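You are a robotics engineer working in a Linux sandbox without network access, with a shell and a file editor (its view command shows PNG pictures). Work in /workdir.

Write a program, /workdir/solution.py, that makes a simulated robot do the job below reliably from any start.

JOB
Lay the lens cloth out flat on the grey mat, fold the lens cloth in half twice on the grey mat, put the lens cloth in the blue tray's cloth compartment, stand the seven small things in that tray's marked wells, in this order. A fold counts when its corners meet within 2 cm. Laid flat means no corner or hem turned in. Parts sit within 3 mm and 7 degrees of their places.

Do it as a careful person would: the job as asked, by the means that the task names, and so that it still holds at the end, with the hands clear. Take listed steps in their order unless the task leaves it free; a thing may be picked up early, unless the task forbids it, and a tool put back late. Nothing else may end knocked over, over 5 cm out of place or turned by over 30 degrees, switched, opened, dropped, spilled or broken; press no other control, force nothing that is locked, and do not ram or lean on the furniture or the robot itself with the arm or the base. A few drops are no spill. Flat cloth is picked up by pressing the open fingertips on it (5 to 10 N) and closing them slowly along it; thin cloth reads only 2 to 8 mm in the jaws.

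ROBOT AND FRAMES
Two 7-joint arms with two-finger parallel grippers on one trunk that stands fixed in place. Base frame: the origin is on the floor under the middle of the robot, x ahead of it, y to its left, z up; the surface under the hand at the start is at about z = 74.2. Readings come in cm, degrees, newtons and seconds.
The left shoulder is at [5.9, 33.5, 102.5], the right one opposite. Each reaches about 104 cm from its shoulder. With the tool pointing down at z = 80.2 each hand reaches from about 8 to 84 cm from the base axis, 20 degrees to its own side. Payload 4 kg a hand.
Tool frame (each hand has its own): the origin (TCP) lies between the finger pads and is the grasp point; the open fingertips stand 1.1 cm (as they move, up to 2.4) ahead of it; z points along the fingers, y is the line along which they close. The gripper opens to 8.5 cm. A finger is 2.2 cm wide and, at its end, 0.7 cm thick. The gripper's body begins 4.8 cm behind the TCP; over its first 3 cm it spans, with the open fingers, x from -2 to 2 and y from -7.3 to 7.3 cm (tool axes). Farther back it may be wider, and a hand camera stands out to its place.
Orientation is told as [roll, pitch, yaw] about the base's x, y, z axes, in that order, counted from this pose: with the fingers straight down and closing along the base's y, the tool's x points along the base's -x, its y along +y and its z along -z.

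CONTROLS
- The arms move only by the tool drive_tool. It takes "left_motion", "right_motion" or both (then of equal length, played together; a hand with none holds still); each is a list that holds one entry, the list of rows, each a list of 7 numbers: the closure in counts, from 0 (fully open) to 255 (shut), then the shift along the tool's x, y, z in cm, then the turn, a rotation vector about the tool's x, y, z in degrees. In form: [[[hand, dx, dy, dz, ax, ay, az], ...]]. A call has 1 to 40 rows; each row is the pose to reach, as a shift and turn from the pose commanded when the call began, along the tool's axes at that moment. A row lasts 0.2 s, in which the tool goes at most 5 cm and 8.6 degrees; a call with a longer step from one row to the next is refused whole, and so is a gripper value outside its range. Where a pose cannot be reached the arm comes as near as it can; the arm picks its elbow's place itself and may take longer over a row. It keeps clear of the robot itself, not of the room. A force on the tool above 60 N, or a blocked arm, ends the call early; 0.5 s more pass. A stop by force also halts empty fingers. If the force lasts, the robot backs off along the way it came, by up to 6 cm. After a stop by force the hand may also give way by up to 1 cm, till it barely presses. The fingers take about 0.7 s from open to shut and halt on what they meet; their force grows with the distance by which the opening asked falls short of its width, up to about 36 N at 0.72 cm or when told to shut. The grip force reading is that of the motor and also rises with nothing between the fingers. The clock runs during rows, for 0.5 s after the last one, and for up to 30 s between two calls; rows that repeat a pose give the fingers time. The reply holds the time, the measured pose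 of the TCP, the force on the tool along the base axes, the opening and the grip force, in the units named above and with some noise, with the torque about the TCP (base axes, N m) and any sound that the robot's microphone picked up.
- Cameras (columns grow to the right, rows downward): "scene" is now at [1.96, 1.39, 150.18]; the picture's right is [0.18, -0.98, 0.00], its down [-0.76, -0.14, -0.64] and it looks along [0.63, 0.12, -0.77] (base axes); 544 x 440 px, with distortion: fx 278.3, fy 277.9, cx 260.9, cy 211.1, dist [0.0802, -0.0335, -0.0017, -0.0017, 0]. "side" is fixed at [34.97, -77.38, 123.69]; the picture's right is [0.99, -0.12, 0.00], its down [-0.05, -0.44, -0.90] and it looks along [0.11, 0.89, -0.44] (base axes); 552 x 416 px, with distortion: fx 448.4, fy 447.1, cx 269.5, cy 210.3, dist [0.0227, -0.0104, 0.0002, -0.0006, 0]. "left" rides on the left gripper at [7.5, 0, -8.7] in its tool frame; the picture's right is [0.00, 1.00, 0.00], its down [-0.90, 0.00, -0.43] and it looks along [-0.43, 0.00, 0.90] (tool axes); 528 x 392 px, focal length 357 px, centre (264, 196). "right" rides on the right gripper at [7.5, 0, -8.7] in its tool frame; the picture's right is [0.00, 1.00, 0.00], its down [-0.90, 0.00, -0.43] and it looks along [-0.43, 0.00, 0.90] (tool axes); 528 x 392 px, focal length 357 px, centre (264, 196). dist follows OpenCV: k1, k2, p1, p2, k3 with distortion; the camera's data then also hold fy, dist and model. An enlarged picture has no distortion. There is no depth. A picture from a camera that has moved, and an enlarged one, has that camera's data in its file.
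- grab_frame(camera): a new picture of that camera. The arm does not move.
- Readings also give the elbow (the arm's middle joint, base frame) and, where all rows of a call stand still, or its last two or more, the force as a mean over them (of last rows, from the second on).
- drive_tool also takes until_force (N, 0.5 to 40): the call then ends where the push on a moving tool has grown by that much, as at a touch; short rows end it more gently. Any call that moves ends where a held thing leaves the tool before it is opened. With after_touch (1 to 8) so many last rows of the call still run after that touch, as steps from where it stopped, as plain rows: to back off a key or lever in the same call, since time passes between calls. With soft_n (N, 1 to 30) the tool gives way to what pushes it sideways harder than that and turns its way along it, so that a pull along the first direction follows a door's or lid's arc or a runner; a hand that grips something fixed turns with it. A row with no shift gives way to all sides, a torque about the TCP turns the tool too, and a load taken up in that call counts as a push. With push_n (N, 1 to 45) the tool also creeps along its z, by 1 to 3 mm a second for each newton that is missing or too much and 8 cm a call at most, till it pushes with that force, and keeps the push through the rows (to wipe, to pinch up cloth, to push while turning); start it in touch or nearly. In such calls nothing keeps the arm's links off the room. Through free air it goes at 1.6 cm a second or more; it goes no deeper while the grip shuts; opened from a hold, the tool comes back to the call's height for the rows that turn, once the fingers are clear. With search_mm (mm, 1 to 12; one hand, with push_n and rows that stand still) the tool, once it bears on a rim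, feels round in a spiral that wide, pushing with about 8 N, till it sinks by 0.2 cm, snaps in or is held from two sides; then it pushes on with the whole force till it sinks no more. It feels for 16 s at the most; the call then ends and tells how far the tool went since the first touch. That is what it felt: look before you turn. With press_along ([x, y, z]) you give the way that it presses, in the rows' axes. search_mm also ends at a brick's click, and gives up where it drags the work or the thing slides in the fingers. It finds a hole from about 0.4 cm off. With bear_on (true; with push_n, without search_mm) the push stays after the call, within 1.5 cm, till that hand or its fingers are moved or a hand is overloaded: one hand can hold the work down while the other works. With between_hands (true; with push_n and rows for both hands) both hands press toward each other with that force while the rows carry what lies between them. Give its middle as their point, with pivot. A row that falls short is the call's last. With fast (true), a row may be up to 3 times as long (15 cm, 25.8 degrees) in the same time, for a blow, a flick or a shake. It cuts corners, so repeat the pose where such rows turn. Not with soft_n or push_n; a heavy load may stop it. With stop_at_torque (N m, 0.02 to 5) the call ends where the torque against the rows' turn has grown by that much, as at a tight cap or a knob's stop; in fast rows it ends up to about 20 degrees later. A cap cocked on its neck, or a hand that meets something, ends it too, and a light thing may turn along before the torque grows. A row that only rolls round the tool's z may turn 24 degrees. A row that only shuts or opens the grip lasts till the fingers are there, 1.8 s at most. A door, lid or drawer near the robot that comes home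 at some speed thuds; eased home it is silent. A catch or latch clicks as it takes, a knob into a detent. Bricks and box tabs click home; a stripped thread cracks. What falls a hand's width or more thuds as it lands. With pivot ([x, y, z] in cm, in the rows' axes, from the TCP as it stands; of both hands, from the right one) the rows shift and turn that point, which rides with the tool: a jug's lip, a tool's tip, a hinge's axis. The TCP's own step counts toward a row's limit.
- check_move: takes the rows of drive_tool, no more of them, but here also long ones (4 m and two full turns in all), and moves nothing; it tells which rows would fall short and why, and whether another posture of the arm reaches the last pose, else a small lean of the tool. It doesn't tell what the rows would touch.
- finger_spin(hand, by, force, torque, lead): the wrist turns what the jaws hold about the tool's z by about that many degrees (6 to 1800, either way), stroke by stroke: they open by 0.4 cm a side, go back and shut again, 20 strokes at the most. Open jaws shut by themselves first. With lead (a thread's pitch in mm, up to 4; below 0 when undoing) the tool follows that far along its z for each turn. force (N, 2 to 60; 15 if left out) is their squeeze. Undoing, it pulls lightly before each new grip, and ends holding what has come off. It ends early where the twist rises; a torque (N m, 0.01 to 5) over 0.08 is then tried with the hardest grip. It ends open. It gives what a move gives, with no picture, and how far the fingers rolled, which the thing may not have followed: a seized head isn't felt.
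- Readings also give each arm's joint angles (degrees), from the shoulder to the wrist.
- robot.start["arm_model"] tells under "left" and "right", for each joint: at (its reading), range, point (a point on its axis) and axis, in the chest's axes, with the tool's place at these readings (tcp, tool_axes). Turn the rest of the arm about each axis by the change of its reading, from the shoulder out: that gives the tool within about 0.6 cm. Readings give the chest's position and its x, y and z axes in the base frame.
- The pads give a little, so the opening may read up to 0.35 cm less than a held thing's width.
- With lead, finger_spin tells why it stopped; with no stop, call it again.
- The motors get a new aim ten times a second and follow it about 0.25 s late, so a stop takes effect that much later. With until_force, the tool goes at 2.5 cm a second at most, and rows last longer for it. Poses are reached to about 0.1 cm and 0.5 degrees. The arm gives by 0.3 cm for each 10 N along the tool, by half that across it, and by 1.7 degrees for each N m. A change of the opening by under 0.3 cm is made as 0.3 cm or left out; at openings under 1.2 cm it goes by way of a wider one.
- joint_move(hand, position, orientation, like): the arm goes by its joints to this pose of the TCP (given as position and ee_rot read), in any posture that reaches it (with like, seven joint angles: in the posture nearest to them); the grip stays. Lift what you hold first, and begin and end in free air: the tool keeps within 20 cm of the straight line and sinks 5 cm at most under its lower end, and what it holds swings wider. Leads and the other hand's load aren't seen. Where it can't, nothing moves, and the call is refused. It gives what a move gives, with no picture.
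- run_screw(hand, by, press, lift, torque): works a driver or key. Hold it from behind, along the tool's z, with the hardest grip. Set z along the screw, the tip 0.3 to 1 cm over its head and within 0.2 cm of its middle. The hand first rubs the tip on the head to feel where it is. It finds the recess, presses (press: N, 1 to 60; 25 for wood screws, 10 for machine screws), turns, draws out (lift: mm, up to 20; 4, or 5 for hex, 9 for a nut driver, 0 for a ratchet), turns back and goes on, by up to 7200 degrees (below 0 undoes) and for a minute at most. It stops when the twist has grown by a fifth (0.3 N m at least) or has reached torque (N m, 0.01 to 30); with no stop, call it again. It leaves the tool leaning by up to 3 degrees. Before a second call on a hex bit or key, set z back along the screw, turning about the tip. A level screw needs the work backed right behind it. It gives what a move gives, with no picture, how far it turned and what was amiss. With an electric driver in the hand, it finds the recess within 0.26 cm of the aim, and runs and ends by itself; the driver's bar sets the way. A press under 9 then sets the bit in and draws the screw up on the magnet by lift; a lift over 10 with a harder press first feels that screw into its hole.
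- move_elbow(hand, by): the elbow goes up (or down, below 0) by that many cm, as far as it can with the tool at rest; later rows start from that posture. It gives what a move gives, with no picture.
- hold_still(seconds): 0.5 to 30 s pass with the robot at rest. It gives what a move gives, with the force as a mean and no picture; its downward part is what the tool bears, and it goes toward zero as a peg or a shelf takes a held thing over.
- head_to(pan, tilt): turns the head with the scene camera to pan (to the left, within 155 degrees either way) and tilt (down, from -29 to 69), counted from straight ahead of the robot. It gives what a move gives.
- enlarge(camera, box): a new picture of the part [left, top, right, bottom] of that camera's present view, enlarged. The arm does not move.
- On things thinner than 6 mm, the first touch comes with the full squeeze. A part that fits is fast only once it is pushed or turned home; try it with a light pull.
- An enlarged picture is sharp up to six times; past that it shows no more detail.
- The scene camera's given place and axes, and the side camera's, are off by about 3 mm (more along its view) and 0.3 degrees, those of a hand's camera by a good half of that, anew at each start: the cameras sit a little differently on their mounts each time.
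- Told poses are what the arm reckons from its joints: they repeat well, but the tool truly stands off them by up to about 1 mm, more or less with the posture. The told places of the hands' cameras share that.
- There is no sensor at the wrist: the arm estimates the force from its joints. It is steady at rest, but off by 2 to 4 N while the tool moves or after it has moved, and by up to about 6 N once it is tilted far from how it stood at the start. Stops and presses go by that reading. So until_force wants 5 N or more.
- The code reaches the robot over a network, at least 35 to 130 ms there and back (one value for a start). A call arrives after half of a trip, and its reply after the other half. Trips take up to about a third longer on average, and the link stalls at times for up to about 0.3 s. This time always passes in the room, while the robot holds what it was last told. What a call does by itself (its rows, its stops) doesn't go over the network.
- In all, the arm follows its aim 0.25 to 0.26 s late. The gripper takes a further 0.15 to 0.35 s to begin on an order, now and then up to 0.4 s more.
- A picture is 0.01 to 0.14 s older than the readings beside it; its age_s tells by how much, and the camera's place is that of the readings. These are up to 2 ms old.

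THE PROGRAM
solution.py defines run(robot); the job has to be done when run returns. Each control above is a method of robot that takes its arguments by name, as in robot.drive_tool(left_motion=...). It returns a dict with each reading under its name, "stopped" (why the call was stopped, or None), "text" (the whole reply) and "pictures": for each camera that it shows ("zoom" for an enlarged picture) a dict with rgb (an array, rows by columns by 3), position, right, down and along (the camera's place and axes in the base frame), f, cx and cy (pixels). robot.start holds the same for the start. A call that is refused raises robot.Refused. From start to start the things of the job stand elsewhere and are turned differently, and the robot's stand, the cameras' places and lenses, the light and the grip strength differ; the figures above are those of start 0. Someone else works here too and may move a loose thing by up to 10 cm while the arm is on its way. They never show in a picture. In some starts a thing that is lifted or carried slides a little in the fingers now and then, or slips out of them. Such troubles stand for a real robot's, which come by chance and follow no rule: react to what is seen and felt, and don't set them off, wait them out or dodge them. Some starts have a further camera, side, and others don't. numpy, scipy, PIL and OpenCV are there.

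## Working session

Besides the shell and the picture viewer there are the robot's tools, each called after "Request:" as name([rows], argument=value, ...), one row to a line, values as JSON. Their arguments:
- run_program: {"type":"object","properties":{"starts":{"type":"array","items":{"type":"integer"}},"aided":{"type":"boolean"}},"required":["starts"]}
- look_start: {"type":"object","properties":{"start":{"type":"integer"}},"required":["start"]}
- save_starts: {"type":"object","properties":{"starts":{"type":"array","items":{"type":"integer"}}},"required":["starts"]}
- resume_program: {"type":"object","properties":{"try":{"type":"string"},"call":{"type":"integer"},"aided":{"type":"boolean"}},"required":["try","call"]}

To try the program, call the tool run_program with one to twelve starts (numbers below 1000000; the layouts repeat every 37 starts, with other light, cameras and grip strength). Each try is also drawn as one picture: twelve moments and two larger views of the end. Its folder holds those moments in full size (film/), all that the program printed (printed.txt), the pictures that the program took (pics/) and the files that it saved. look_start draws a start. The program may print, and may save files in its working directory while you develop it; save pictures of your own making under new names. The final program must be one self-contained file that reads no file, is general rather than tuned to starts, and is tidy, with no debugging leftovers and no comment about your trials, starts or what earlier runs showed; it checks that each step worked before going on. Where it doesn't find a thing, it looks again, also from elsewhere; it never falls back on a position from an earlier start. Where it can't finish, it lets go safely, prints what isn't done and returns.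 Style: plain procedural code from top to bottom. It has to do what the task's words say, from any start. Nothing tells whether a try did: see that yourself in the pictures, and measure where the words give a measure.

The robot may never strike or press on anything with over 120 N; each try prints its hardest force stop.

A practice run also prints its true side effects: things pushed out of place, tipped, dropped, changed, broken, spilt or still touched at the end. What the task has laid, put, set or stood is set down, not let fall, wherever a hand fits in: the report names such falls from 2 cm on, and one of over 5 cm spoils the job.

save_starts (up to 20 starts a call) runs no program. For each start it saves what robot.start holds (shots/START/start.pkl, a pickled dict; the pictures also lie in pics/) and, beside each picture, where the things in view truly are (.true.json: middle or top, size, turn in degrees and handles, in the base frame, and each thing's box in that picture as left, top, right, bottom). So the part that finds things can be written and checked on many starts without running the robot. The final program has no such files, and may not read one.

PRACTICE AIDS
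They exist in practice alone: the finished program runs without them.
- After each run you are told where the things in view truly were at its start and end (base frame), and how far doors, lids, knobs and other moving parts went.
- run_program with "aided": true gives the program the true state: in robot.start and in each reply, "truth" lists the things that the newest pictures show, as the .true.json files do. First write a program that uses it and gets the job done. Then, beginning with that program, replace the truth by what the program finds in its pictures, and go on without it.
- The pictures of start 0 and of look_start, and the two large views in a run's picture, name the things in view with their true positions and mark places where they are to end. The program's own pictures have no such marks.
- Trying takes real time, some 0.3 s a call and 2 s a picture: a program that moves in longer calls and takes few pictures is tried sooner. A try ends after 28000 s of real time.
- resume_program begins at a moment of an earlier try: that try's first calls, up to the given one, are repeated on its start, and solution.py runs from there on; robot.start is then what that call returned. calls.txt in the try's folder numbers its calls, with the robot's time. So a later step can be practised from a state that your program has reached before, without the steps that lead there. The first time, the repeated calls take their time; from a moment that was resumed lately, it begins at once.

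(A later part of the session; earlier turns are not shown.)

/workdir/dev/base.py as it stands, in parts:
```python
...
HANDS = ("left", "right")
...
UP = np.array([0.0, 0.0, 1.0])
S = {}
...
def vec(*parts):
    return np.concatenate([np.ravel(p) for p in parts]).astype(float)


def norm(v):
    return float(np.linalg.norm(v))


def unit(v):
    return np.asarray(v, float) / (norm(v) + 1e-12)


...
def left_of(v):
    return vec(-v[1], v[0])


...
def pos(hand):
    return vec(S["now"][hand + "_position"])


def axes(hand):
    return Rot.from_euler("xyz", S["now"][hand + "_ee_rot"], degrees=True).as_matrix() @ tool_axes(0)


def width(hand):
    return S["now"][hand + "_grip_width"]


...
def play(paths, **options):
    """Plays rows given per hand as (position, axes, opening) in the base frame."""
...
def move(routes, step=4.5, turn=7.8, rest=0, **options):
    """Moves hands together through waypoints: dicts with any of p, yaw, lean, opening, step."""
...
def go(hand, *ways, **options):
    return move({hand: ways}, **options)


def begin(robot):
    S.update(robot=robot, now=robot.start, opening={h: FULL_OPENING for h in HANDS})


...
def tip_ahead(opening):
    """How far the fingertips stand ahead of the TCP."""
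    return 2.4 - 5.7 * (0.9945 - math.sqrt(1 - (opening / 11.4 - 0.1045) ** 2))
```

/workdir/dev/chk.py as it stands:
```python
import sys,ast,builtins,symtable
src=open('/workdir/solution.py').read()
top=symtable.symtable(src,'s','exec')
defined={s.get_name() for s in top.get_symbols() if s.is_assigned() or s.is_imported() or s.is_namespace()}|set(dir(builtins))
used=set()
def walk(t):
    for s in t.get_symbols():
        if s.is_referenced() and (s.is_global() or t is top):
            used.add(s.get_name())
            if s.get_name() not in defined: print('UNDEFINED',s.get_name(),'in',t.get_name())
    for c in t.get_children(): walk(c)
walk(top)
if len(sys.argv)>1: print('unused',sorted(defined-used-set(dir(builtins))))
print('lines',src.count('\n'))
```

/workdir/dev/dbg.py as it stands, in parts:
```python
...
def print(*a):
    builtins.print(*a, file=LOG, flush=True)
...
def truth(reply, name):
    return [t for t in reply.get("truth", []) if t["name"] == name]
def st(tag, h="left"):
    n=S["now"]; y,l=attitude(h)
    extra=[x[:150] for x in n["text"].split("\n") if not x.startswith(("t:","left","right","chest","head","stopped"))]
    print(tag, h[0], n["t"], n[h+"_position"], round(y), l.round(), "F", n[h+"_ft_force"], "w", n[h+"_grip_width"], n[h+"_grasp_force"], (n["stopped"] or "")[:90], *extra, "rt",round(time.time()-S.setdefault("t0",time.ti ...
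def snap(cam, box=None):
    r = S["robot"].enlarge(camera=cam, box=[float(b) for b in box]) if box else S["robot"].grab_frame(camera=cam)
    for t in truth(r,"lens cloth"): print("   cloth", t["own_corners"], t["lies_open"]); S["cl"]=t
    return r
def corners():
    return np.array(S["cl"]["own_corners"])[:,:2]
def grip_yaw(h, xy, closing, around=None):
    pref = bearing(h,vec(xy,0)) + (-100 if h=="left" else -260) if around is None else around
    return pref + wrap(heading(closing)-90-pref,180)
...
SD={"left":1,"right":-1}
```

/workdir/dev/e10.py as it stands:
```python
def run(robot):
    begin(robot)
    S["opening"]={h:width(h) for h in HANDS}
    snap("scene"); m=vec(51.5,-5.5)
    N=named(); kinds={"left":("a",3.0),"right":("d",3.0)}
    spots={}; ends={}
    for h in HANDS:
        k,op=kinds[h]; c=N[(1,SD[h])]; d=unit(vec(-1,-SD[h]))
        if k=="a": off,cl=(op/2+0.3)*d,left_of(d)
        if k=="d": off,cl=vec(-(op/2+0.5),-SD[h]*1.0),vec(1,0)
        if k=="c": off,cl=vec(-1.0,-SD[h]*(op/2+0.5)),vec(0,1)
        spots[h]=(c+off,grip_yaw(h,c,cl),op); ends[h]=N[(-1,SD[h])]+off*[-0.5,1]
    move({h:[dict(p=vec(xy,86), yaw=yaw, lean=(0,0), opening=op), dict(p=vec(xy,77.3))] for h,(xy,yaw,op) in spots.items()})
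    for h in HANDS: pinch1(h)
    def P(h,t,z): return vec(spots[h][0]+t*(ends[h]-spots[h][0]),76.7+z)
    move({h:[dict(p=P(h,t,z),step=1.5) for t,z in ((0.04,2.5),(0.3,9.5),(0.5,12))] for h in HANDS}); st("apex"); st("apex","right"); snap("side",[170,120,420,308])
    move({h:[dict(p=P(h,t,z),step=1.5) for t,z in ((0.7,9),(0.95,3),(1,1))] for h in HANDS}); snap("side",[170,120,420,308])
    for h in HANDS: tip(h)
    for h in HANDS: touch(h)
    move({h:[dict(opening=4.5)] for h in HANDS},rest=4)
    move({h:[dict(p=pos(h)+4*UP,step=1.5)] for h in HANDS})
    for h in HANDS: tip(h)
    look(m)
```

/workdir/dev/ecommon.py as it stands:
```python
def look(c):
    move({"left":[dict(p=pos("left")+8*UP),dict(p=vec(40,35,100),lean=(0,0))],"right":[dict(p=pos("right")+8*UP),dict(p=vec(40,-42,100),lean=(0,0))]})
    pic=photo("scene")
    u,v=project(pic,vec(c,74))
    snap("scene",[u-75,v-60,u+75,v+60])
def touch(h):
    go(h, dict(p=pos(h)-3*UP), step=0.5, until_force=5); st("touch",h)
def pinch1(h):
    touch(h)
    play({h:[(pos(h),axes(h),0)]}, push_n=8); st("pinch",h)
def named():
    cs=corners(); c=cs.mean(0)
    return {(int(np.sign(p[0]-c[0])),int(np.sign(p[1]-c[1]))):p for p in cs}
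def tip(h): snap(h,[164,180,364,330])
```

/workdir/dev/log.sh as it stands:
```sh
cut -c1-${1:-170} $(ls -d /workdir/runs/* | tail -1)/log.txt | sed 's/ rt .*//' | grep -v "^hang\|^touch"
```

Request:
resume_program(try="012_start27", call=67, aided=true)

```text
start 27: the program ran to its end; ended at 214 s after 21 calls; force stops 0; side effects: none; picture: runs/013_start27/film.png
truly, at the start (base frame, cm): lens cloth middle [64.8, 20.8, 76.1], its own corners [[60.7, 30.7, 74.1], [64.8, 21.4, 74.0], [73.8, 11.3, 74.1], [58.7, 16.5, 74.1]], 22% lying open; grey mat top [51.5, -5.5, 74.2], turned -90.0 degrees; blue tray's cloth compartment top [44.8, -37.5, 74.4], turned -90.0 degrees; air blower middle [56.9, 44.4, 79.2], turned 161.0 degrees; lens fluid bottle middle [38.1, 30.9, 78.6], turned 35.0 degrees; swab tube middle [45.8, 18.6, 78.5], turned 61.0 degrees; pen torch middle [37.7, 21.9, 78.1], turned -108.0 degrees; lens brush middle [41.4, 17.1, 78.4], turned -83.0 degrees; cover glass box middle [42.4, 24.3, 76.5], turned -92.0 degrees; cover glass box middle [40.8, 45.9, 76.5], turned 142.0 degrees; lens care tray middle [50.0, -37.5, 75.7], turned -90.0 degrees
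truly, at the end (base frame, cm): lens cloth middle [46.2, -3.2, 74.6], its own corners [[39.2, -19.4, 74.8], [38.8, 10.4, 74.3], [39.5, 10.1, 76.4], [59.6, -5.5, 74.3]], 54% lying open; grey mat top [51.5, -5.5, 74.2], turned -90.0 degrees; blue tray's cloth compartment top [44.8, -37.5, 74.4], turned -90.0 degrees; air blower middle [56.9, 44.4, 79.2], turned 161.0 degrees; lens fluid bottle middle [38.1, 30.9, 78.6], turned 35.0 degrees; swab tube middle [45.8, 18.6, 78.5], turned 61.0 degrees; pen torch middle [37.7, 21.9, 78.1], turned -108.0 degrees; lens brush middle [41.4, 17.1, 78.4], turned -83.0 degrees; cover glass box middle [42.4, 24.3, 76.5], turned -92.0 degrees; cover glass box middle [40.8, 45.9, 76.5], turned 142.0 degrees; lens care tray middle [50.0, -37.5, 75.7], turned -90.0 degrees
```

```bash
cd /workdir; sh dev/log.sh; python3 dev/sheet.py last 'pics/*zoom.png' 4 360 -7:
```

```text
   cloth [[38.3, -19.7, 74.6], [37.9, 10.1, 74.3], [67.7, 10.7, 74.3], [67.6, -18.8, 74.3]] 1.0
pinch l 191.7 [66.56, 9.4, 76.67] -135 [ 0. -0.] F [-3.0, 0.0, 7.9] w 0.36 3.8 
pinch r 198.4 [65.58, -17.9, 76.74] -270 [0. 0.] F [-1.6, 0.4, 8.9] w 0.16 1.1 
apex l 199.6 [64.46, 9.4, 79.95] -135 [ 0. -0.] F [-0.7, -1.6, 0.0] w 0.16 26.8 stopped in row 3 (right hand): the held thing left the tool; the commanded pose is now the
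apex r 199.6 [63.71, -17.93, 79.54] -270 [-0.  0.] F [-0.1, 1.6, 1.0] w 0.0 21.8 stopped in row 3 (right hand): the held thing left the tool; the commanded pose is now th
   cloth [[38.8, -19.5, 74.6], [38.9, 10.4, 74.3], [65.8, 10.7, 78.3], [68.3, -17.4, 74.3]] 0.95
   cloth [[38.8, -19.4, 74.6], [38.9, 10.4, 74.3], [39.8, 10.1, 76.0], [59.6, -5.5, 74.3]] 0.54
   cloth [[38.8, -19.4, 74.6], [38.9, 10.4, 74.3], [39.8, 10.1, 76.0], [59.6, -5.5, 74.3]] 0.54
   cloth [[38.8, -19.4, 74.6], [38.9, 10.4, 74.3], [39.8, 10.1, 76.0], [59.6, -5.5, 74.3]] 0.54
   cloth [[39.2, -19.4, 74.8], [38.8, 10.4, 74.3], [39.5, 10.1, 76.4], [59.6, -5.5, 74.3]] 0.54
   cloth [[39.2, -19.4, 74.8], [38.8, 10.4, 74.3], [39.5, 10.1, 76.4], [59.6, -5.5, 74.3]] 0.54
   cloth [[39.2, -19.4, 74.8], [38.8, 10.4, 74.3], [39.5, 10.1, 76.4], [59.6, -5.5, 74.3]] 0.54
/workdir/runs/013_start27 7
```

View /tmp/a.png

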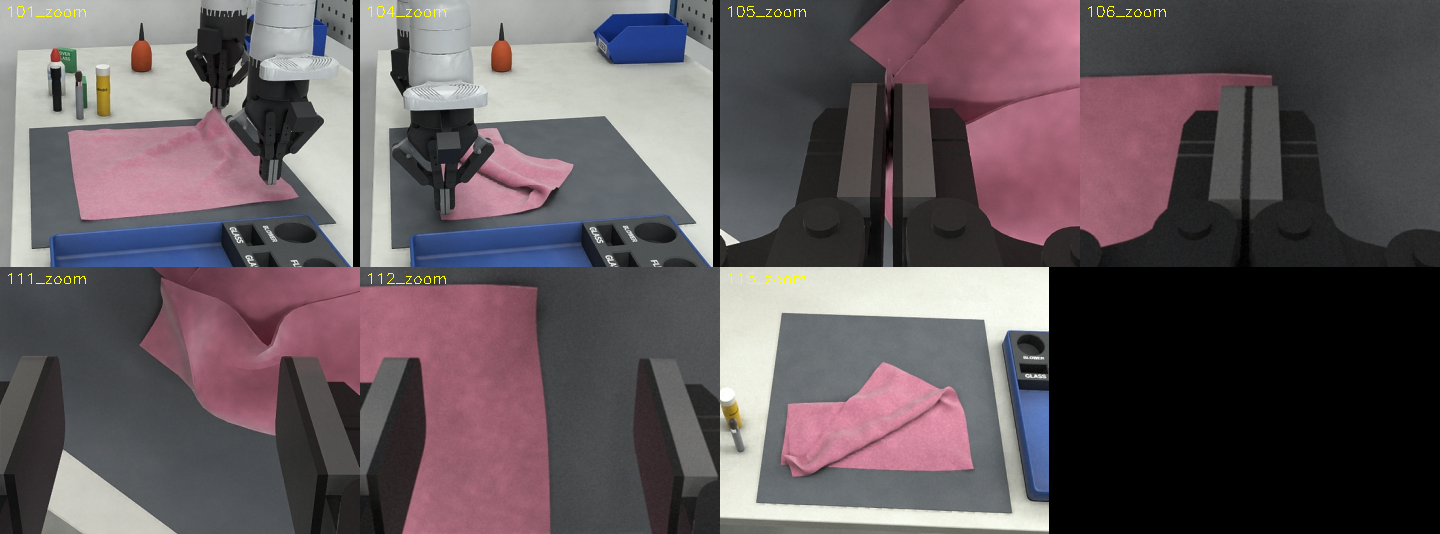

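```bash
cd /workdir; sed -i 's/kinds={"left":("a",3.0),"right":("d",3.0)}/kinds={"left":("a",4.0),"right":("a",3.3)}/; s/off\*\[-0.5,1\]/off*[-0.5,1]/' dev/e10.py
python3 - <<'EOF'
s=open('/workdir/dev/e10.py').read()
s=s.replace('''    for h in HANDS: tip(h)
    for h in HANDS: touch(h)''','''    for h in HANDS: touch(h)''')
s=s.replace('''    for h in HANDS: tip(h)
    look(m)''','''    look(m); snap("side",[200,200,400,350])''')
open('/workdir/dev/e10.py','w').write(s)
EOF
cat dev/base.py dev/cam.py dev/dbg.py dev/ecommon.py dev/e10.py > solution.py; python3 dev/chk.py
```

```text
lines 302
```

Request:
resume_program(try="012_start27", call=67, aided=true)

```text
start 27: the program ran to its end; ended at 210 s after 18 calls; force stops 0; side effects: none; picture: runs/014_start27/film.png
truly, at the start (base frame, cm): lens cloth middle [64.8, 20.8, 76.1], its own corners [[60.7, 30.7, 74.1], [64.8, 21.4, 74.0], [73.8, 11.3, 74.1], [58.7, 16.5, 74.1]], 22% lying open; grey mat top [51.5, -5.5, 74.2], turned -90.0 degrees; blue tray's cloth compartment top [44.8, -37.5, 74.4], turned -90.0 degrees; air blower middle [56.9, 44.4, 79.2], turned 161.0 degrees; lens fluid bottle middle [38.1, 30.9, 78.6], turned 35.0 degrees; swab tube middle [45.8, 18.6, 78.5], turned 61.0 degrees; pen torch middle [37.7, 21.9, 78.1], turned -108.0 degrees; lens brush middle [41.4, 17.1, 78.4], turned -83.0 degrees; cover glass box middle [42.4, 24.3, 76.5], turned -92.0 degrees; cover glass box middle [40.8, 45.9, 76.5], turned 142.0 degrees; lens care tray middle [50.0, -37.5, 75.7], turned -90.0 degrees
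truly, at the end (base frame, cm): lens cloth middle [45.6, -2.7, 74.8], its own corners [[38.8, -19.3, 74.6], [39.3, 10.5, 74.3], [36.3, 11.5, 75.9], [58.5, -3.9, 74.3]], 51% lying open; grey mat top [51.5, -5.5, 74.2], turned -90.0 degrees; blue tray's cloth compartment top [44.8, -37.5, 74.4], turned -90.0 degrees; air blower middle [56.9, 44.4, 79.2], turned 161.0 degrees; lens fluid bottle middle [38.1, 30.9, 78.6], turned 35.0 degrees; swab tube middle [45.8, 18.6, 78.5], turned 61.0 degrees; pen torch middle [37.7, 21.9, 78.1], turned -108.0 degrees; lens brush middle [41.4, 17.1, 78.4], turned -83.0 degrees; cover glass box middle [42.4, 24.3, 76.5], turned -92.0 degrees; cover glass box middle [40.8, 45.9, 76.5], turned 142.0 degrees; lens care tray middle [50.0, -37.5, 75.7], turned -90.0 degrees
```

```bash
cd /workdir; sh dev/log.sh; python3 dev/sheet.py last 'pics/*zoom.png' 2 520 -4:
```

```text
   cloth [[38.3, -19.7, 74.6], [37.9, 10.1, 74.3], [67.7, 10.7, 74.3], [67.6, -18.8, 74.3]] 1.0
pinch l 190.5 [66.23, 9.08, 76.67] -135 [ 0. -0.] F [-1.3, 1.5, 7.9] w 0.44 4.7 
pinch r 193.3 [66.25, -17.54, 76.72] -225 [0. 0.] F [-3.2, 0.5, 8.7] w 0.0 21.9 
apex l 196.6 [52.38, 8.82, 88.56] -135 [ 0. -0.] F [1.3, 0.3, -0.6] w 0.2 26.8 
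apex r 196.6 [52.54, -17.92, 88.22] -225 [0. 0.] F [0.2, 0.8, 0.6] w 0.0 21.7 
   cloth [[38.6, -19.3, 74.6], [39.3, 10.5, 74.3], [54.0, 10.5, 87.5], [64.0, -8.0, 74.3]] 0.63
   cloth [[38.8, -19.3, 74.6], [39.3, 10.4, 74.3], [40.4, 10.1, 76.6], [58.5, -3.9, 74.3]] 0.5
   cloth [[38.8, -19.3, 74.6], [39.3, 10.5, 74.3], [36.3, 11.5, 75.9], [58.5, -3.9, 74.3]] 0.51
   cloth [[38.8, -19.3, 74.6], [39.3, 10.5, 74.3], [36.3, 11.5, 75.9], [58.5, -3.9, 74.3]] 0.51
/workdir/runs/014_start27 4
```

View /tmp/a.png

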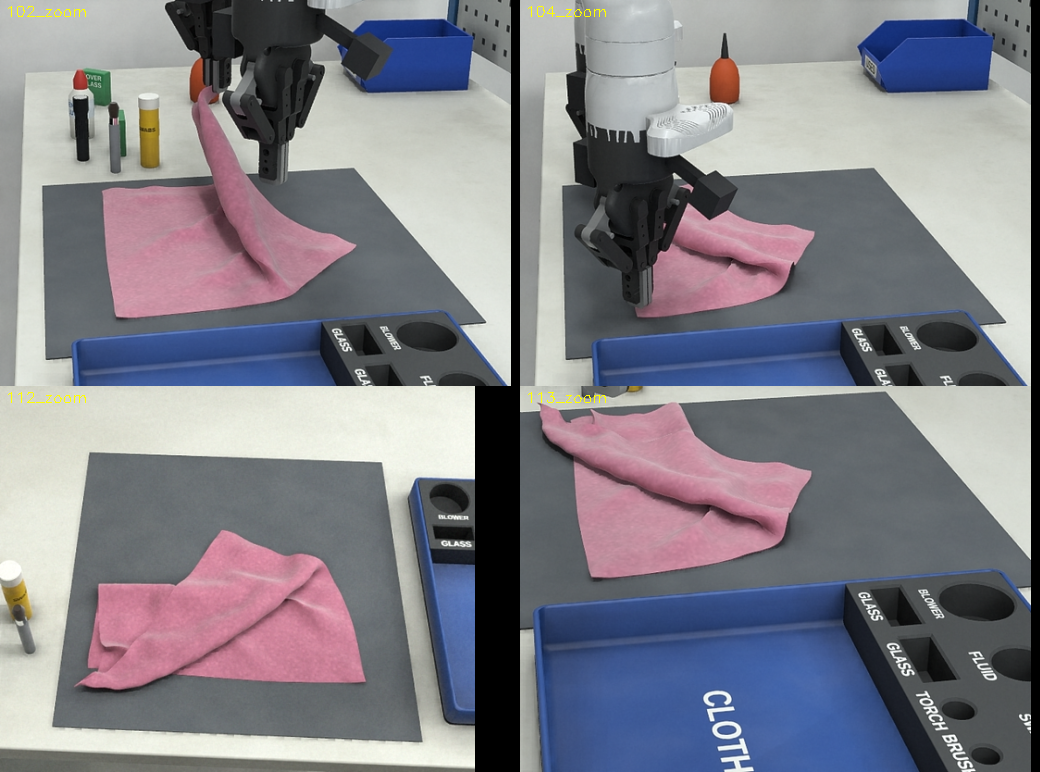

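```bash
cd /workdir; cat > dev/e11.py <<'EOF'
def run(robot):
    begin(robot)
    S["opening"]={h:width(h) for h in HANDS}
    snap("scene"); m=vec(51.5,-5.5)
    trials=[("a",4.0,2.2),("c",4.0,0.4),("d",4.0,0.4),("a",5.0,2.6),("c",5.0,0.3),("d",5.0,0.3),("b",4.5,0.6),("a",4.0,1.4),("c",3.0,0.2),("c",4.0,-0.4),("a",4.5,3.0),("d",4.0,-0.4)]
    for k,op,ins in trials:
      for way in (1,-1):
        N=named(); spots={}; cs=corners()
        for h in HANDS:
            c=N[(way,SD[h])]
            if k=="a": d=unit(vec(-way,-SD[h])); off,cl,out=ins*d,left_of(d),vec(0,0)
            if k=="b": d=unit(vec(-way,-SD[h])); off,cl,out=(op/2+ins)*d,d,-d
            if k=="d": off,cl,out=vec(-way*(op/2+ins),-SD[h]*1.0),vec(1,0),vec(way,0)
            if k=="c": off,cl,out=vec(-way*1.0,-SD[h]*(op/2+ins)),vec(0,1),vec(0,SD[h])
            spots[h]=(c+off,grip_yaw(h,c,cl),out,int(np.argmin(np.linalg.norm(cs-c,axis=1))))
        move({h:[dict(p=vec(s[0],81), yaw=s[1], lean=(0,0), opening=op), dict(p=vec(s[0],76.75+tip_ahead(op)-2.4-0.1),step=1.5)] for h,s in spots.items()})
        t0=S["now"]["t"]
        play({h:[(pos(h),axes(h),0)] for h in HANDS}, push_n=8); first=dict(S["now"]); 
        move({h:[dict(p=pos(h)+2.5*UP-vec(way*0.5,0,0),step=1.2)] for h in HANDS}); 
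        held={h:width(h) for h in HANDS}; at={h:pos(h) for h in HANDS}; S["cl"]=truth(robot.grab_frame(camera="scene"),"lens cloth")[0]; up=np.array(S["cl"]["own_corners"])
        move({h:[dict(p=vec(s[0],76.6),step=1.5)] for h,s in spots.items()})
        play({h:[(vec(s[0]+s[2]*g/2*0.3,76.6+tip_ahead(g)-2.4),axes(h),g) for g in list(np.linspace(0,op+0.8,5)[1:])+[op+0.8]*2] for h,s in spots.items()})
        move({h:[dict(p=vec(s[0],81))] for h,s in spots.items()})
        S["cl"]=truth(robot.grab_frame(camera="scene"),"lens cloth")[0]; after=np.array(S["cl"]["own_corners"])
        for h,s in spots.items():
            print(k,op,ins,h[0],"corner",s[3],"dt",round(first["t"]-t0,1),"w",first[h+"_grip_width"],first[h+"_grasp_force"],"held",held[h],"tip",(up[s[3]]-at[h]).round(1),"after",(after[s[3]]-vec(cs[s[3]],74.3)).round(1),S["cl"]["lies_open"])
    look(m)
EOF
cat dev/base.py dev/cam.py dev/dbg.py dev/ecommon.py dev/e11.py > solution.py; python3 dev/chk.py
```

```text
lines 308
```

Request:
resume_program(try="012_start27", call=67, aided=true)

```text
start 27: the program ran to its end; ended at 503 s after 196 calls; force stops 0; side effects: none; picture: runs/015_start27/film.png
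truly, at the start (base frame, cm): lens cloth middle [64.8, 20.8, 76.1], its own corners [[60.7, 30.7, 74.1], [64.8, 21.4, 74.0], [73.8, 11.3, 74.1], [58.7, 16.5, 74.1]], 22% lying open; grey mat top [51.5, -5.5, 74.2], turned -90.0 degrees; blue tray's cloth compartment top [44.8, -37.5, 74.4], turned -90.0 degrees; air blower middle [56.9, 44.4, 79.2], turned 161.0 degrees; lens fluid bottle middle [38.1, 30.9, 78.6], turned 35.0 degrees; swab tube middle [45.8, 18.6, 78.5], turned 61.0 degrees; pen torch middle [37.7, 21.9, 78.1], turned -108.0 degrees; lens brush middle [41.4, 17.1, 78.4], turned -83.0 degrees; cover glass box middle [42.4, 24.3, 76.5], turned -92.0 degrees; cover glass box middle [40.8, 45.9, 76.5], turned 142.0 degrees; lens care tray middle [50.0, -37.5, 75.7], turned -90.0 degrees
truly, at the end (base frame, cm): lens cloth middle [54.9, -5.0, 74.5], its own corners [[43.3, -20.1, 74.3], [40.5, 7.2, 74.3], [67.7, 9.7, 74.3], [68.4, -15.7, 74.2]], 88% lying open; grey mat top [51.5, -5.5, 74.2], turned -90.0 degrees; blue tray's cloth compartment top [44.8, -37.5, 74.4], turned -90.0 degrees; air blower middle [56.9, 44.4, 79.2], turned 161.0 degrees; lens fluid bottle middle [38.1, 30.9, 78.6], turned 35.0 degrees; swab tube middle [45.8, 18.6, 78.5], turned 61.0 degrees; pen torch middle [37.7, 21.9, 78.1], turned -108.0 degrees; lens brush middle [41.4, 17.1, 78.4], turned -83.0 degrees; cover glass box middle [42.4, 24.3, 76.5], turned -92.0 degrees; cover glass box middle [40.8, 45.9, 76.5], turned 142.0 degrees; lens care tray middle [50.0, -37.5, 75.7], turned -90.0 degrees
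```

```bash
cd /workdir; sh dev/log.sh | sed 's/  */ /g'; python3 dev/sheet.py last 'pics/*zoom.png' 1 520 -1:
```

```text
 cloth [[38.3, -19.7, 74.6], [37.9, 10.1, 74.3], [67.7, 10.7, 74.3], [67.6, -18.8, 74.3]] 1.0
a 4.0 2.2 l corner 2 dt 5.6 w 0.44 3.8 held 0.16 tip [ 1.5 1.5 -1.5] after [-0.7 0.3 0.4] 0.95
a 4.0 2.2 r corner 3 dt 5.6 w 0.0 21.8 held 0.0 tip [ 3. -0.8 -4.5] after [0.4 0.7 0. ] 0.95
a 4.0 2.2 l corner 1 dt 5.6 w 0.32 3.0 held 0.0 tip [-2.7 0.3 -4.4] after [-0.7 -1.1 0. ] 0.95
a 4.0 2.2 r corner 0 dt 5.6 w 0.48 5.6 held 0.16 tip [-1.5 -1.5 -1.5] after [0.2 0.3 0.4] 0.95
c 4.0 0.4 l corner 2 dt 1.4 w 0.0 22.1 held 0.0 tip [ 2.1 2.1 -4. ] after [ 0.6 -0.6 0.3] 0.96
c 4.0 0.4 r corner 3 dt 1.4 w 0.2 26.3 held 0.2 tip [-0. -0.8 -3.3] after [-0.3 0.1 0. ] 0.96
c 4.0 0.4 l corner 1 dt 5.5 w 0.72 8.2 held 0.64 tip [-0.8 0.4 -4.1] after [ 0.2 -1.9 0. ] 0.93
c 4.0 0.4 r corner 0 dt 5.5 w 0.68 9.5 held 0.64 tip [-1.3 -0.9 -3.6] after [0.1 2.6 0.1] 0.93
d 4.0 0.4 l corner 2 dt 5.5 w 0.44 2.6 held 0.2 tip [ 1. 1.3 -3.5] after [1.1 0.1 0. ] 0.94
d 4.0 0.4 r corner 3 dt 5.5 w 0.48 3.1 held 0.2 tip [ 1.9 0.5 -3.5] after [ 0. -0.1 0. ] 0.94
d 4.0 0.4 l corner 1 dt 1.3 w 0.2 26.5 held 0.2 tip [-0.3 1.6 -3.8] after [ 0.5 -0.3 -0.1] 0.94
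d 4.0 0.4 r corner 0 dt 1.3 w 0.2 26.9 held 0.2 tip [-0.6 -1.4 -3.8] after [-0.7 -0.4 0.3] 0.94
a 5.0 2.6 l corner 2 dt 5.5 w 0.2 26.4 held 0.2 tip [ 1.8 1.7 -1.8] after [ 1.3 -1.1 0.6] 0.91
a 5.0 2.6 r corner 3 dt 5.5 w 0.32 7.5 held 0.28 tip [ 0.3 -1.8 -2.7] after [-0.8 0.3 0. ] 0.91
a 5.0 2.6 l corner 1 dt 5.5 w 0.68 3.5 held 0.0 tip [-2.7 1.8 -4.6] after [-2.1 -0.7 0. ] 0.91
a 5.0 2.6 r corner 0 dt 5.5 w 0.36 4.0 held 0.2 tip [-1.2 -1.1 -1. ] after [-0.9 1.8 1.2] 0.91
c 5.0 0.3 l corner 2 dt 5.5 w 0.64 6.9 held 0.56 tip [ 1.2 1. -3.8] after [ 0.3 -1.9 0.1] 0.89
c 5.0 0.3 r corner 3 dt 5.5 w 0.2 26.7 held 0.2 tip [ 1.9 -0.8 -3.3] after [0.1 2.5 0. ] 0.89
c 5.0 0.3 l corner 1 dt 5.5 w 0.2 14.1 held 0.2 tip [-1.4 0.6 -3.7] after [-0.5 0.5 0. ] 0.91
c 5.0 0.3 r corner 0 dt 5.5 w 0.24 7.5 held 0.24 tip [-1. -1.3 -3.1] after [ 0. -0.9 0.5] 0.91
d 5.0 0.3 l corner 2 dt 5.6 w 0.76 24.1 held 0.24 tip [ 0.2 0.6 -2.9] after [-2.7 -0.6 0. ] 0.91
d 5.0 0.3 r corner 3 dt 5.6 w 0.28 8.2 held 0.24 tip [ 1.2 -2.2 -3.6] after [ 0.8 -1.3 0. ] 0.91
d 5.0 0.3 l corner 1 dt 5.5 w 0.32 3.3 held 0.2 tip [-0.3 1. -3.9] after [-0.5 -0.1 0. ] 0.89
d 5.0 0.3 r corner 0 dt 5.5 w 0.4 3.2 held 0.2 tip [-1.1 -1.2 -3.5] after [-0.7 0. 0.5] 0.89
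b 4.5 0.6 l corner 2 dt 5.6 w 0.12 7.3 held 0.0 tip [ 3.7 3.4 -4.2] after [3.1 1.6 0. ] 0.91
b 4.5 0.6 r corner 3 dt 5.6 w 0.28 5.4 held 0.24 tip [ 1.2 -0.1 -4.1] after [-0.1 1.3 -0.1] 0.91
b 4.5 0.6 l corner 1 dt 5.5 w 0.24 5.2 held 0.24 tip [-0.3 0.3 -3.2] after [-0.4 0.3 0. ] 0.92
b 4.5 0.6 r corner 0 dt 5.5 w 0.04 1.7 held 0.0 tip [-2.4 -0.6 -4.1] after [-0.8 0.9 0.3] 0.92
a 4.0 1.4 l corner 2 dt 5.6 w 0.2 6.7 held 0.2 tip [ 1.1 1. -2.2] after [ 1. -0.8 0. ] 0.9
a 4.0 1.4 r corner 3 dt 5.6 w 0.36 3.6 held 0.0 tip [ 2.6 -0.5 -4.6] after [ 1.2 -0.3 0. ] 0.9
a 4.0 1.4 l corner 1 dt 5.6 w 0.2 5.0 held 0.0 tip [-1.7 0.5 -4.4] after [-0.7 -0.7 0.2] 0.9
a 4.0 1.4 r corner 0 dt 5.6 w 0.28 6.0 held 0.28 tip [ 0.2 0.2 -0.5] after [0.3 0.2 1. ] 0.9
c 3.0 0.2 l corner 2 dt 5.5 w 0.32 5.2 held 0.32 tip [ 1. -0. -2.8] after [-0.3 -2.2 0. ] 0.89
c 3.0 0.2 r corner 3 dt 5.5 w 0.36 4.4 held 0.36 tip [ 1.5 -0.3 -3.7] after [0.1 1.5 0. ] 0.89
c 3.0 0.2 l corner 1 dt 5.6 w 0.0 22.0 held 0.0 tip [-1.4 1.7 -4.2] after [0.2 0. 0.2] 0.9
c 3.0 0.2 r corner 0 dt 5.6 w 0.04 2.1 held 0.0 tip [-1.3 -1.7 -3.7] after [-0.1 -0.1 1.1] 0.9
c 4.0 -0.4 l corner 2 dt 5.5 w 0.24 26.6 held 0.24 tip [ 0.8 -0. -2.3] after [-0.1 -1.4 0. ] 0.89
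c 4.0 -0.4 r corner 3 dt 5.5 w 0.32 3.7 held 0.28 tip [ 0.8 0. -2.5] after [-0.6 1. 0. ] 0.89
c 4.0 -0.4 l corner 1 dt 1.7 w 0.0 22.0 held 0.0 tip [-1.3 0.9 -4.2] after [-0.3 -1. 0.1] 0.9
c 4.0 -0.4 r corner 0 dt 1.7 w 0.16 26.8 held 0.16 tip [-0.6 0. -2.4] after [-0.1 0.7 1.4] 0.9
a 4.5 3.0 l corner 2 dt 5.6 w 0.32 5.5 held 0.24 tip [ 1.3 2.6 -2.6] after [-0.3 1.3 0. ] 0.88
a 4.5 3.0 r corner 3 dt 5.6 w 0.0 2.4 held 0.0 tip [ 2.8 -1.9 -4.4] after [-0.5 -0.1 0. ] 0.88
a 4.5 3.0 l corner 1 dt 5.6 w 0.16 7.8 held 0.12 tip [-3. -0.4 -4.4] after [-1.4 -2.8 0.1] 0.88
a 4.5 3.0 r corner 0 dt 5.6 w 0.2 10.4 held 0.2 tip [-2.6 -3.2 -1.5] after [-0.9 0.1 0.6] 0.88
d 4.0 -0.4 l corner 2 dt 1.3 w 0.2 27.5 held 0.2 tip [ 0.1 2.4 -1.2] after [-0.2 1.4 0. ] 0.87
d 4.0 -0.4 r corner 3 dt 1.3 w 0.2 27.4 held 0.16 tip [ 1.1 -2. -3. ] after [ 2.2 -0.9 -0.1] 0.87
d 4.0 -0.4 l corner 1 dt 1.5 w 0.2 26.9 held 0.2 tip [-0.8 -0.2 -3.2] after [-0.2 -0.6 0. ] 0.88
d 4.0 -0.4 r corner 0 dt 1.5 w 0.2 26.6 held 0.2 tip [-0. -1. -2.4] after [ 1.1 -0.2 0. ] 0.88
 cloth [[43.3, -20.1, 74.3], [40.5, 7.2, 74.3], [67.7, 9.7, 74.3], [68.4, -15.7, 74.2]] 0.88
/workdir/runs/015_start27 1
```

View /tmp/a.png

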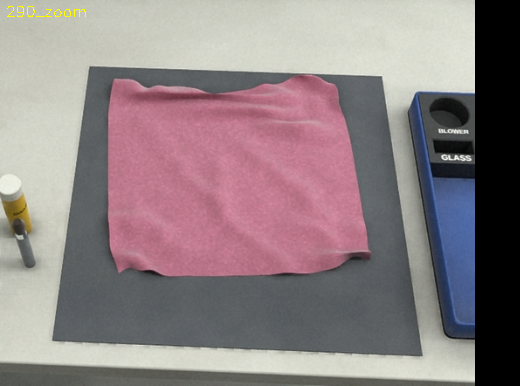

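```bash
cd /workdir; cat > dev/e10.py <<'EOF'
def run(robot):
    begin(robot)
    S["opening"]={h:width(h) for h in HANDS}
    snap("scene"); m=vec(51.5,-5.5)
    N=named(); op=4.5; ins=0.2
    spots={}
    for h in HANDS:
        c=N[(1,SD[h])]
        spots[h]=(c+vec(-(op/2+ins),-SD[h]*1.3),grip_yaw(h,c,vec(1,0)))
    move({h:[dict(p=vec(xy,86), yaw=yaw, lean=(0,0), opening=op), dict(p=vec(xy,78)), dict(p=vec(xy,76.65+tip_ahead(op)-2.4),step=1)] for h,(xy,yaw) in spots.items()})
    play({h:[(pos(h),axes(h),0)] for h in HANDS}, push_n=8); st("pinch"); st("pinch","right")
    snap("side",[220,200,420,350])
    N=named(); ends={h:N[(-1,SD[h])]+vec(op+ins,-SD[h]*1.3) for h in HANDS}
    def P(h,t,z): return vec(spots[h][0]+t*(ends[h]-spots[h][0]),76.7+z)
    move({h:[dict(p=P(h,t,z),step=1.5) for t,z in ((0.04,2.5),(0.3,8),(0.5,10))] for h in HANDS}); st("apex"); st("apex","right"); snap("side",[170,150,420,338])
    move({h:[dict(p=P(h,t,z),step=1.5) for t,z in ((0.7,7.5),(0.95,3),(1,1))] for h in HANDS}); snap("side",[140,200,340,350])
    move({h:[dict(opening=7)] for h in HANDS},rest=4); snap("side",[140,200,340,350])
    move({h:[dict(p=P(h,1,0.2),step=1.5),dict(p=P(h,1,0.2)+vec(-9,0,0),step=1.5)] for h in HANDS}); snap("side",[140,200,340,350])
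    look(m); snap("side",[140,200,340,350])
EOF
cat dev/base.py dev/cam.py dev/dbg.py dev/ecommon.py dev/e10.py > solution.py; python3 dev/chk.py
```

```text
lines 300
```

Request:
resume_program(try="012_start27", call=67, aided=true)

```text
start 27: the program ran to its end; ended at 203 s after 16 calls; force stops 0; side effects: none; picture: runs/016_start27/film.png
truly, at the start (base frame, cm): lens cloth middle [64.8, 20.8, 76.1], its own corners [[60.7, 30.7, 74.1], [64.8, 21.4, 74.0], [73.8, 11.3, 74.1], [58.7, 16.5, 74.1]], 22% lying open; grey mat top [51.5, -5.5, 74.2], turned -90.0 degrees; blue tray's cloth compartment top [44.8, -37.5, 74.4], turned -90.0 degrees; air blower middle [56.9, 44.4, 79.2], turned 161.0 degrees; lens fluid bottle middle [38.1, 30.9, 78.6], turned 35.0 degrees; swab tube middle [45.8, 18.6, 78.5], turned 61.0 degrees; pen torch middle [37.7, 21.9, 78.1], turned -108.0 degrees; lens brush middle [41.4, 17.1, 78.4], turned -83.0 degrees; cover glass box middle [42.4, 24.3, 76.5], turned -92.0 degrees; cover glass box middle [40.8, 45.9, 76.5], turned 142.0 degrees; lens care tray middle [50.0, -37.5, 75.7], turned -90.0 degrees
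truly, at the end (base frame, cm): lens cloth middle [47.0, -4.6, 74.4], its own corners [[39.6, -19.5, 74.7], [39.7, 10.3, 74.3], [45.1, 10.1, 74.6], [45.6, -19.3, 74.9]], 50% lying open; grey mat top [51.5, -5.5, 74.2], turned -90.0 degrees; blue tray's cloth compartment top [44.8, -37.5, 74.4], turned -90.0 degrees; air blower middle [56.9, 44.4, 79.2], turned 161.0 degrees; lens fluid bottle middle [38.1, 30.9, 78.6], turned 35.0 degrees; swab tube middle [45.8, 18.6, 78.5], turned 61.0 degrees; pen torch middle [37.7, 21.9, 78.1], turned -108.0 degrees; lens brush middle [41.4, 17.1, 78.4], turned -83.0 degrees; cover glass box middle [42.4, 24.3, 76.5], turned -92.0 degrees; cover glass box middle [40.8, 45.9, 76.5], turned 142.0 degrees; lens care tray middle [50.0, -37.5, 75.7], turned -90.0 degrees
```

```bash
cd /workdir; sh dev/log.sh; python3 dev/sheet.py last 'pics/*zoom.png' 4 400 -7:
```

```text
   cloth [[38.3, -19.7, 74.6], [37.9, 10.1, 74.3], [67.7, 10.7, 74.3], [67.6, -18.8, 74.3]] 1.0
pinch l 190.0 [65.15, 9.22, 76.69] -90 [-0. -0.] F [-4.2, -0.2, 8.4] w 0.28 7.7 
pinch r 190.0 [65.06, -17.55, 76.73] -270 [-0.  0.] F [-3.4, 1.2, 8.6] w 0.24 5.4 
   cloth [[39.6, -19.5, 74.6], [39.6, 10.3, 74.3], [66.2, 10.6, 74.2], [66.3, -18.8, 74.3]] 0.94
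apex l 193.0 [54.88, 9.26, 86.1] -90 [ 0. -0.] F [-0.7, -2.2, 1.2] w 0.24 5.7 
apex r 193.0 [54.75, -17.94, 86.31] -270 [-0.  0.] F [-1.3, 1.2, 0.3] w 0.24 4.3 
   cloth [[39.6, -19.5, 74.7], [39.7, 10.3, 74.3], [55.5, 10.5, 82.3], [55.6, -19.2, 82.5]] 0.56
   cloth [[39.6, -19.5, 74.7], [39.7, 10.3, 74.3], [45.5, 10.2, 74.5], [45.6, -19.5, 74.5]] 0.5
   cloth [[39.6, -19.5, 74.7], [39.7, 10.3, 74.3], [45.1, 10.1, 74.6], [45.6, -19.3, 74.9]] 0.5
   cloth [[39.6, -19.5, 74.7], [39.7, 10.3, 74.3], [45.1, 10.1, 74.6], [45.6, -19.3, 74.9]] 0.5
   cloth [[39.6, -19.5, 74.7], [39.7, 10.3, 74.3], [45.1, 10.1, 74.6], [45.6, -19.3, 74.9]] 0.5
   cloth [[39.6, -19.5, 74.7], [39.7, 10.3, 74.3], [45.1, 10.1, 74.6], [45.6, -19.3, 74.9]] 0.5
/workdir/runs/016_start27 7
```

View /tmp/a.png

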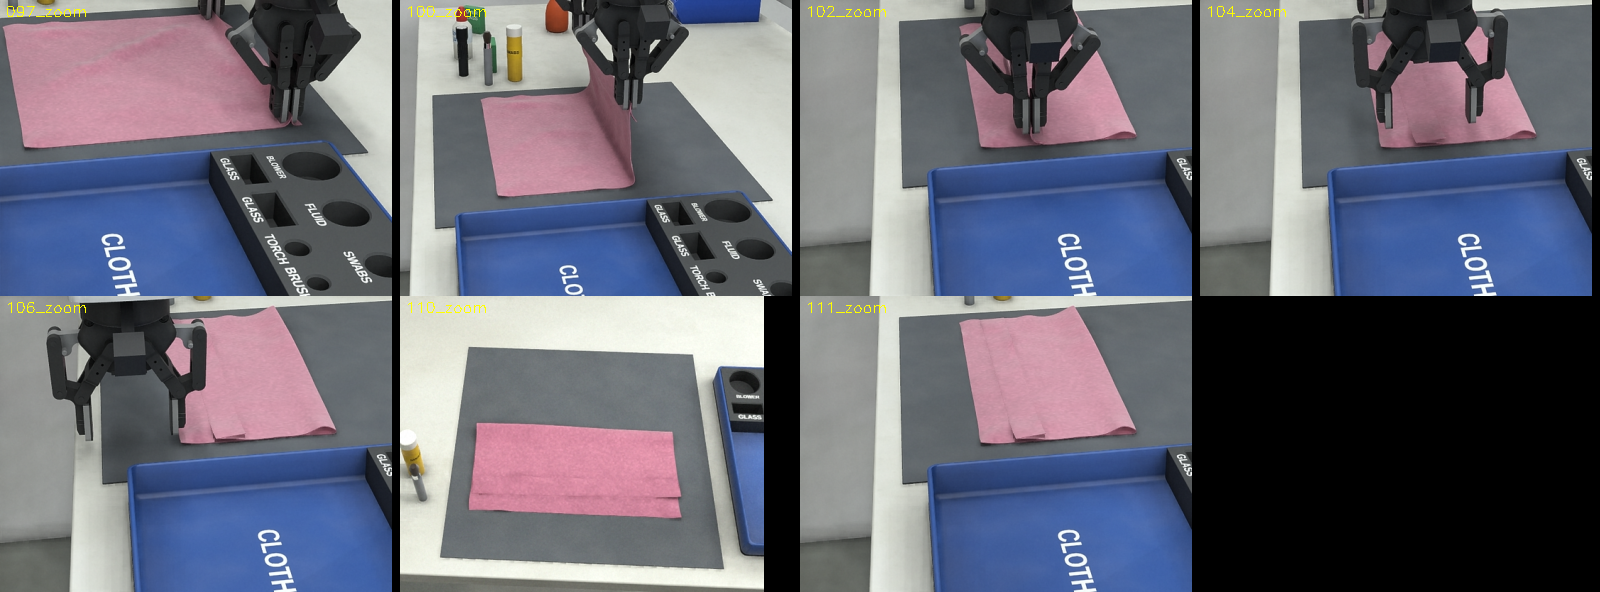

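```bash
cd /workdir; cat > dev/e12.py <<'EOF'
def pinch(spots,op,z=0):
    move({h:[dict(p=vec(xy,86), yaw=yaw, lean=(0,0), opening=op), dict(p=vec(xy,78)), dict(p=vec(xy,76.65+z+tip_ahead(op)-2.4),step=1)] for h,(xy,yaw) in spots.items()})
    play({h:[(pos(h),axes(h),0)] for h in spots}, push_n=8)
    for h in spots: st("pinch",h)
BOX=[150,150,410,345]
def run(robot):
    begin(robot)
    S["opening"]={h:width(h) for h in HANDS}
    snap("scene"); m=vec(51.5,-5.5)
    N=named(); op=5.5
    spots={h:((N[(1,SD[h])]+N[(-1,SD[h])])/2+vec(0,-SD[h]*2.0),-180+90*SD[h]) for h in HANDS}
    pinch(spots,op)
    def P(h,s,z): return vec(spots[h][0]+vec(s,0),76.7+z)
    move({h:[dict(p=P(h,s,z),step=1.5) for s,z in ((0,2),(0,14))] for h in HANDS},rest=2); st("apex"); st("apex","right"); snap("side",BOX)
    move({h:[dict(p=P(h,s,z),step=1.5) for s,z in ((5,14),(2,11),(-3,6))] for h in HANDS}); snap("side",BOX)
    move({h:[dict(p=P(h,s,z),step=1.5) for s,z in ((-7,2),(-10,0.6))] for h in HANDS})
    move({h:[dict(opening=7)] for h in HANDS},rest=4)
    look(m); snap("side",BOX)
    cs=corners(); h="right"
    spots={h:(cs.mean(0)+vec(-7.4,0),-180)}
    pinch(spots,op,0.1)
    go(h,*[dict(p=P(h,s,z),step=1.5) for s,z in ((0,2),(0,14))],rest=2); st("apex",h); snap("side",BOX)
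    def P(h,s,z): return vec(spots[h][0]+vec(0,s),76.7+z)
    go(h,*[dict(p=P(h,s,z),step=1.5) for s,z in ((5,14),(2,11),(-3,6))]); snap("side",BOX)
    go(h,*[dict(p=P(h,s,z),step=1.5) for s,z in ((-7,2),(-10,0.8))])
    go(h,dict(opening=7),rest=4)
    look(m); snap("side",BOX)
EOF
cat dev/base.py dev/cam.py dev/dbg.py dev/ecommon.py dev/e12.py > solution.py; python3 dev/chk.py
```

```text
lines 308
```

Request:
resume_program(try="012_start27", call=67, aided=true)

```text
start 27: the program ran to its end; ended at 227 s after 25 calls; force stops 0; side effects: none; picture: runs/017_start27/film.png
truly, at the start (base frame, cm): lens cloth middle [64.8, 20.8, 76.1], its own corners [[60.7, 30.7, 74.1], [64.8, 21.4, 74.0], [73.8, 11.3, 74.1], [58.7, 16.5, 74.1]], 22% lying open; grey mat top [51.5, -5.5, 74.2], turned -90.0 degrees; blue tray's cloth compartment top [44.8, -37.5, 74.4], turned -90.0 degrees; air blower middle [56.9, 44.4, 79.2], turned 161.0 degrees; lens fluid bottle middle [38.1, 30.9, 78.6], turned 35.0 degrees; swab tube middle [45.8, 18.6, 78.5], turned 61.0 degrees; pen torch middle [37.7, 21.9, 78.1], turned -108.0 degrees; lens brush middle [41.4, 17.1, 78.4], turned -83.0 degrees; cover glass box middle [42.4, 24.3, 76.5], turned -92.0 degrees; cover glass box middle [40.8, 45.9, 76.5], turned 142.0 degrees; lens care tray middle [50.0, -37.5, 75.7], turned -90.0 degrees
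truly, at the end (base frame, cm): lens cloth middle [49.0, -6.2, 75.4], its own corners [[49.8, -17.2, 74.3], [49.6, 6.9, 75.0], [57.0, -4.4, 74.3], [54.6, -3.7, 75.1]], 29% lying open; grey mat top [51.5, -5.5, 74.2], turned -90.0 degrees; blue tray's cloth compartment top [44.8, -37.5, 74.4], turned -90.0 degrees; air blower middle [56.9, 44.4, 79.2], turned 161.0 degrees; lens fluid bottle middle [38.1, 30.9, 78.6], turned 35.0 degrees; swab tube middle [45.8, 18.6, 78.5], turned 61.0 degrees; pen torch middle [37.7, 21.9, 78.1], turned -108.0 degrees; lens brush middle [41.4, 17.1, 78.4], turned -83.0 degrees; cover glass box middle [42.4, 24.3, 76.5], turned -92.0 degrees; cover glass box middle [40.8, 45.9, 76.5], turned 142.0 degrees; lens care tray middle [50.0, -37.5, 75.7], turned -90.0 degrees
```

```bash
cd /workdir; sh dev/log.sh; python3 dev/sheet.py last 'pics/*zoom.png' 4 400 -8:
```

```text
   cloth [[38.3, -19.7, 74.6], [37.9, 10.1, 74.3], [67.7, 10.7, 74.3], [67.6, -18.8, 74.3]] 1.0
pinch l 190.0 [52.88, 8.31, 76.71] -90 [ 0. -0.] F [0.5, 0.7, 8.3] w 0.4 3.3 
pinch r 190.0 [53.19, -17.26, 76.73] -270 [0. 0.] F [0.8, 0.9, 7.5] w 0.24 7.9 
apex l 193.2 [52.76, 8.42, 90.25] -90 [ 0. -0.] F [-1.2, -0.6, -0.2] w 0.2 26.9 
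apex r 193.2 [52.83, -17.31, 90.3] -270 [-0.  0.] F [-1.9, 0.5, 0.0] w 0.2 7.9 
   cloth [[52.6, -19.6, 74.6], [52.9, 10.1, 74.5], [52.9, 10.7, 74.6], [53.3, -18.8, 74.7]] 0.06
   cloth [[57.9, -19.5, 74.3], [57.4, 10.1, 74.8], [58.5, 10.5, 74.8], [58.3, -18.6, 74.6]] 0.33
   cloth [[56.2, -19.5, 74.3], [56.0, 10.2, 74.4], [56.1, 10.7, 74.5], [56.0, -18.8, 74.5]] 0.5
   cloth [[56.2, -19.5, 74.3], [56.0, 10.2, 74.4], [56.1, 10.7, 74.5], [56.0, -18.8, 74.5]] 0.5
pinch r 213.4 [48.91, -4.28, 76.76] -180 [1. 0.] F [-0.9, -0.1, 7.8] w 0.2 5.1 
apex r 216.6 [48.69, -4.39, 90.26] -180 [-0.  0.] F [-0.6, -0.2, -0.2] w 0.2 4.9 
   cloth [[55.8, -19.3, 74.3], [54.1, 9.9, 75.1], [55.6, -3.4, 75.9], [55.1, -4.8, 75.2]] 0.31
   cloth [[49.8, -17.2, 74.3], [54.1, 9.9, 75.1], [55.4, 0.9, 74.3], [55.1, -3.1, 74.8]] 0.32
   cloth [[49.8, -17.2, 74.3], [49.6, 6.9, 75.0], [57.0, -4.4, 74.3], [54.6, -3.7, 75.1]] 0.29
   cloth [[49.8, -17.2, 74.3], [49.6, 6.9, 75.0], [57.0, -4.4, 74.3], [54.6, -3.7, 75.1]] 0.29
/workdir/runs/017_start27 8
```

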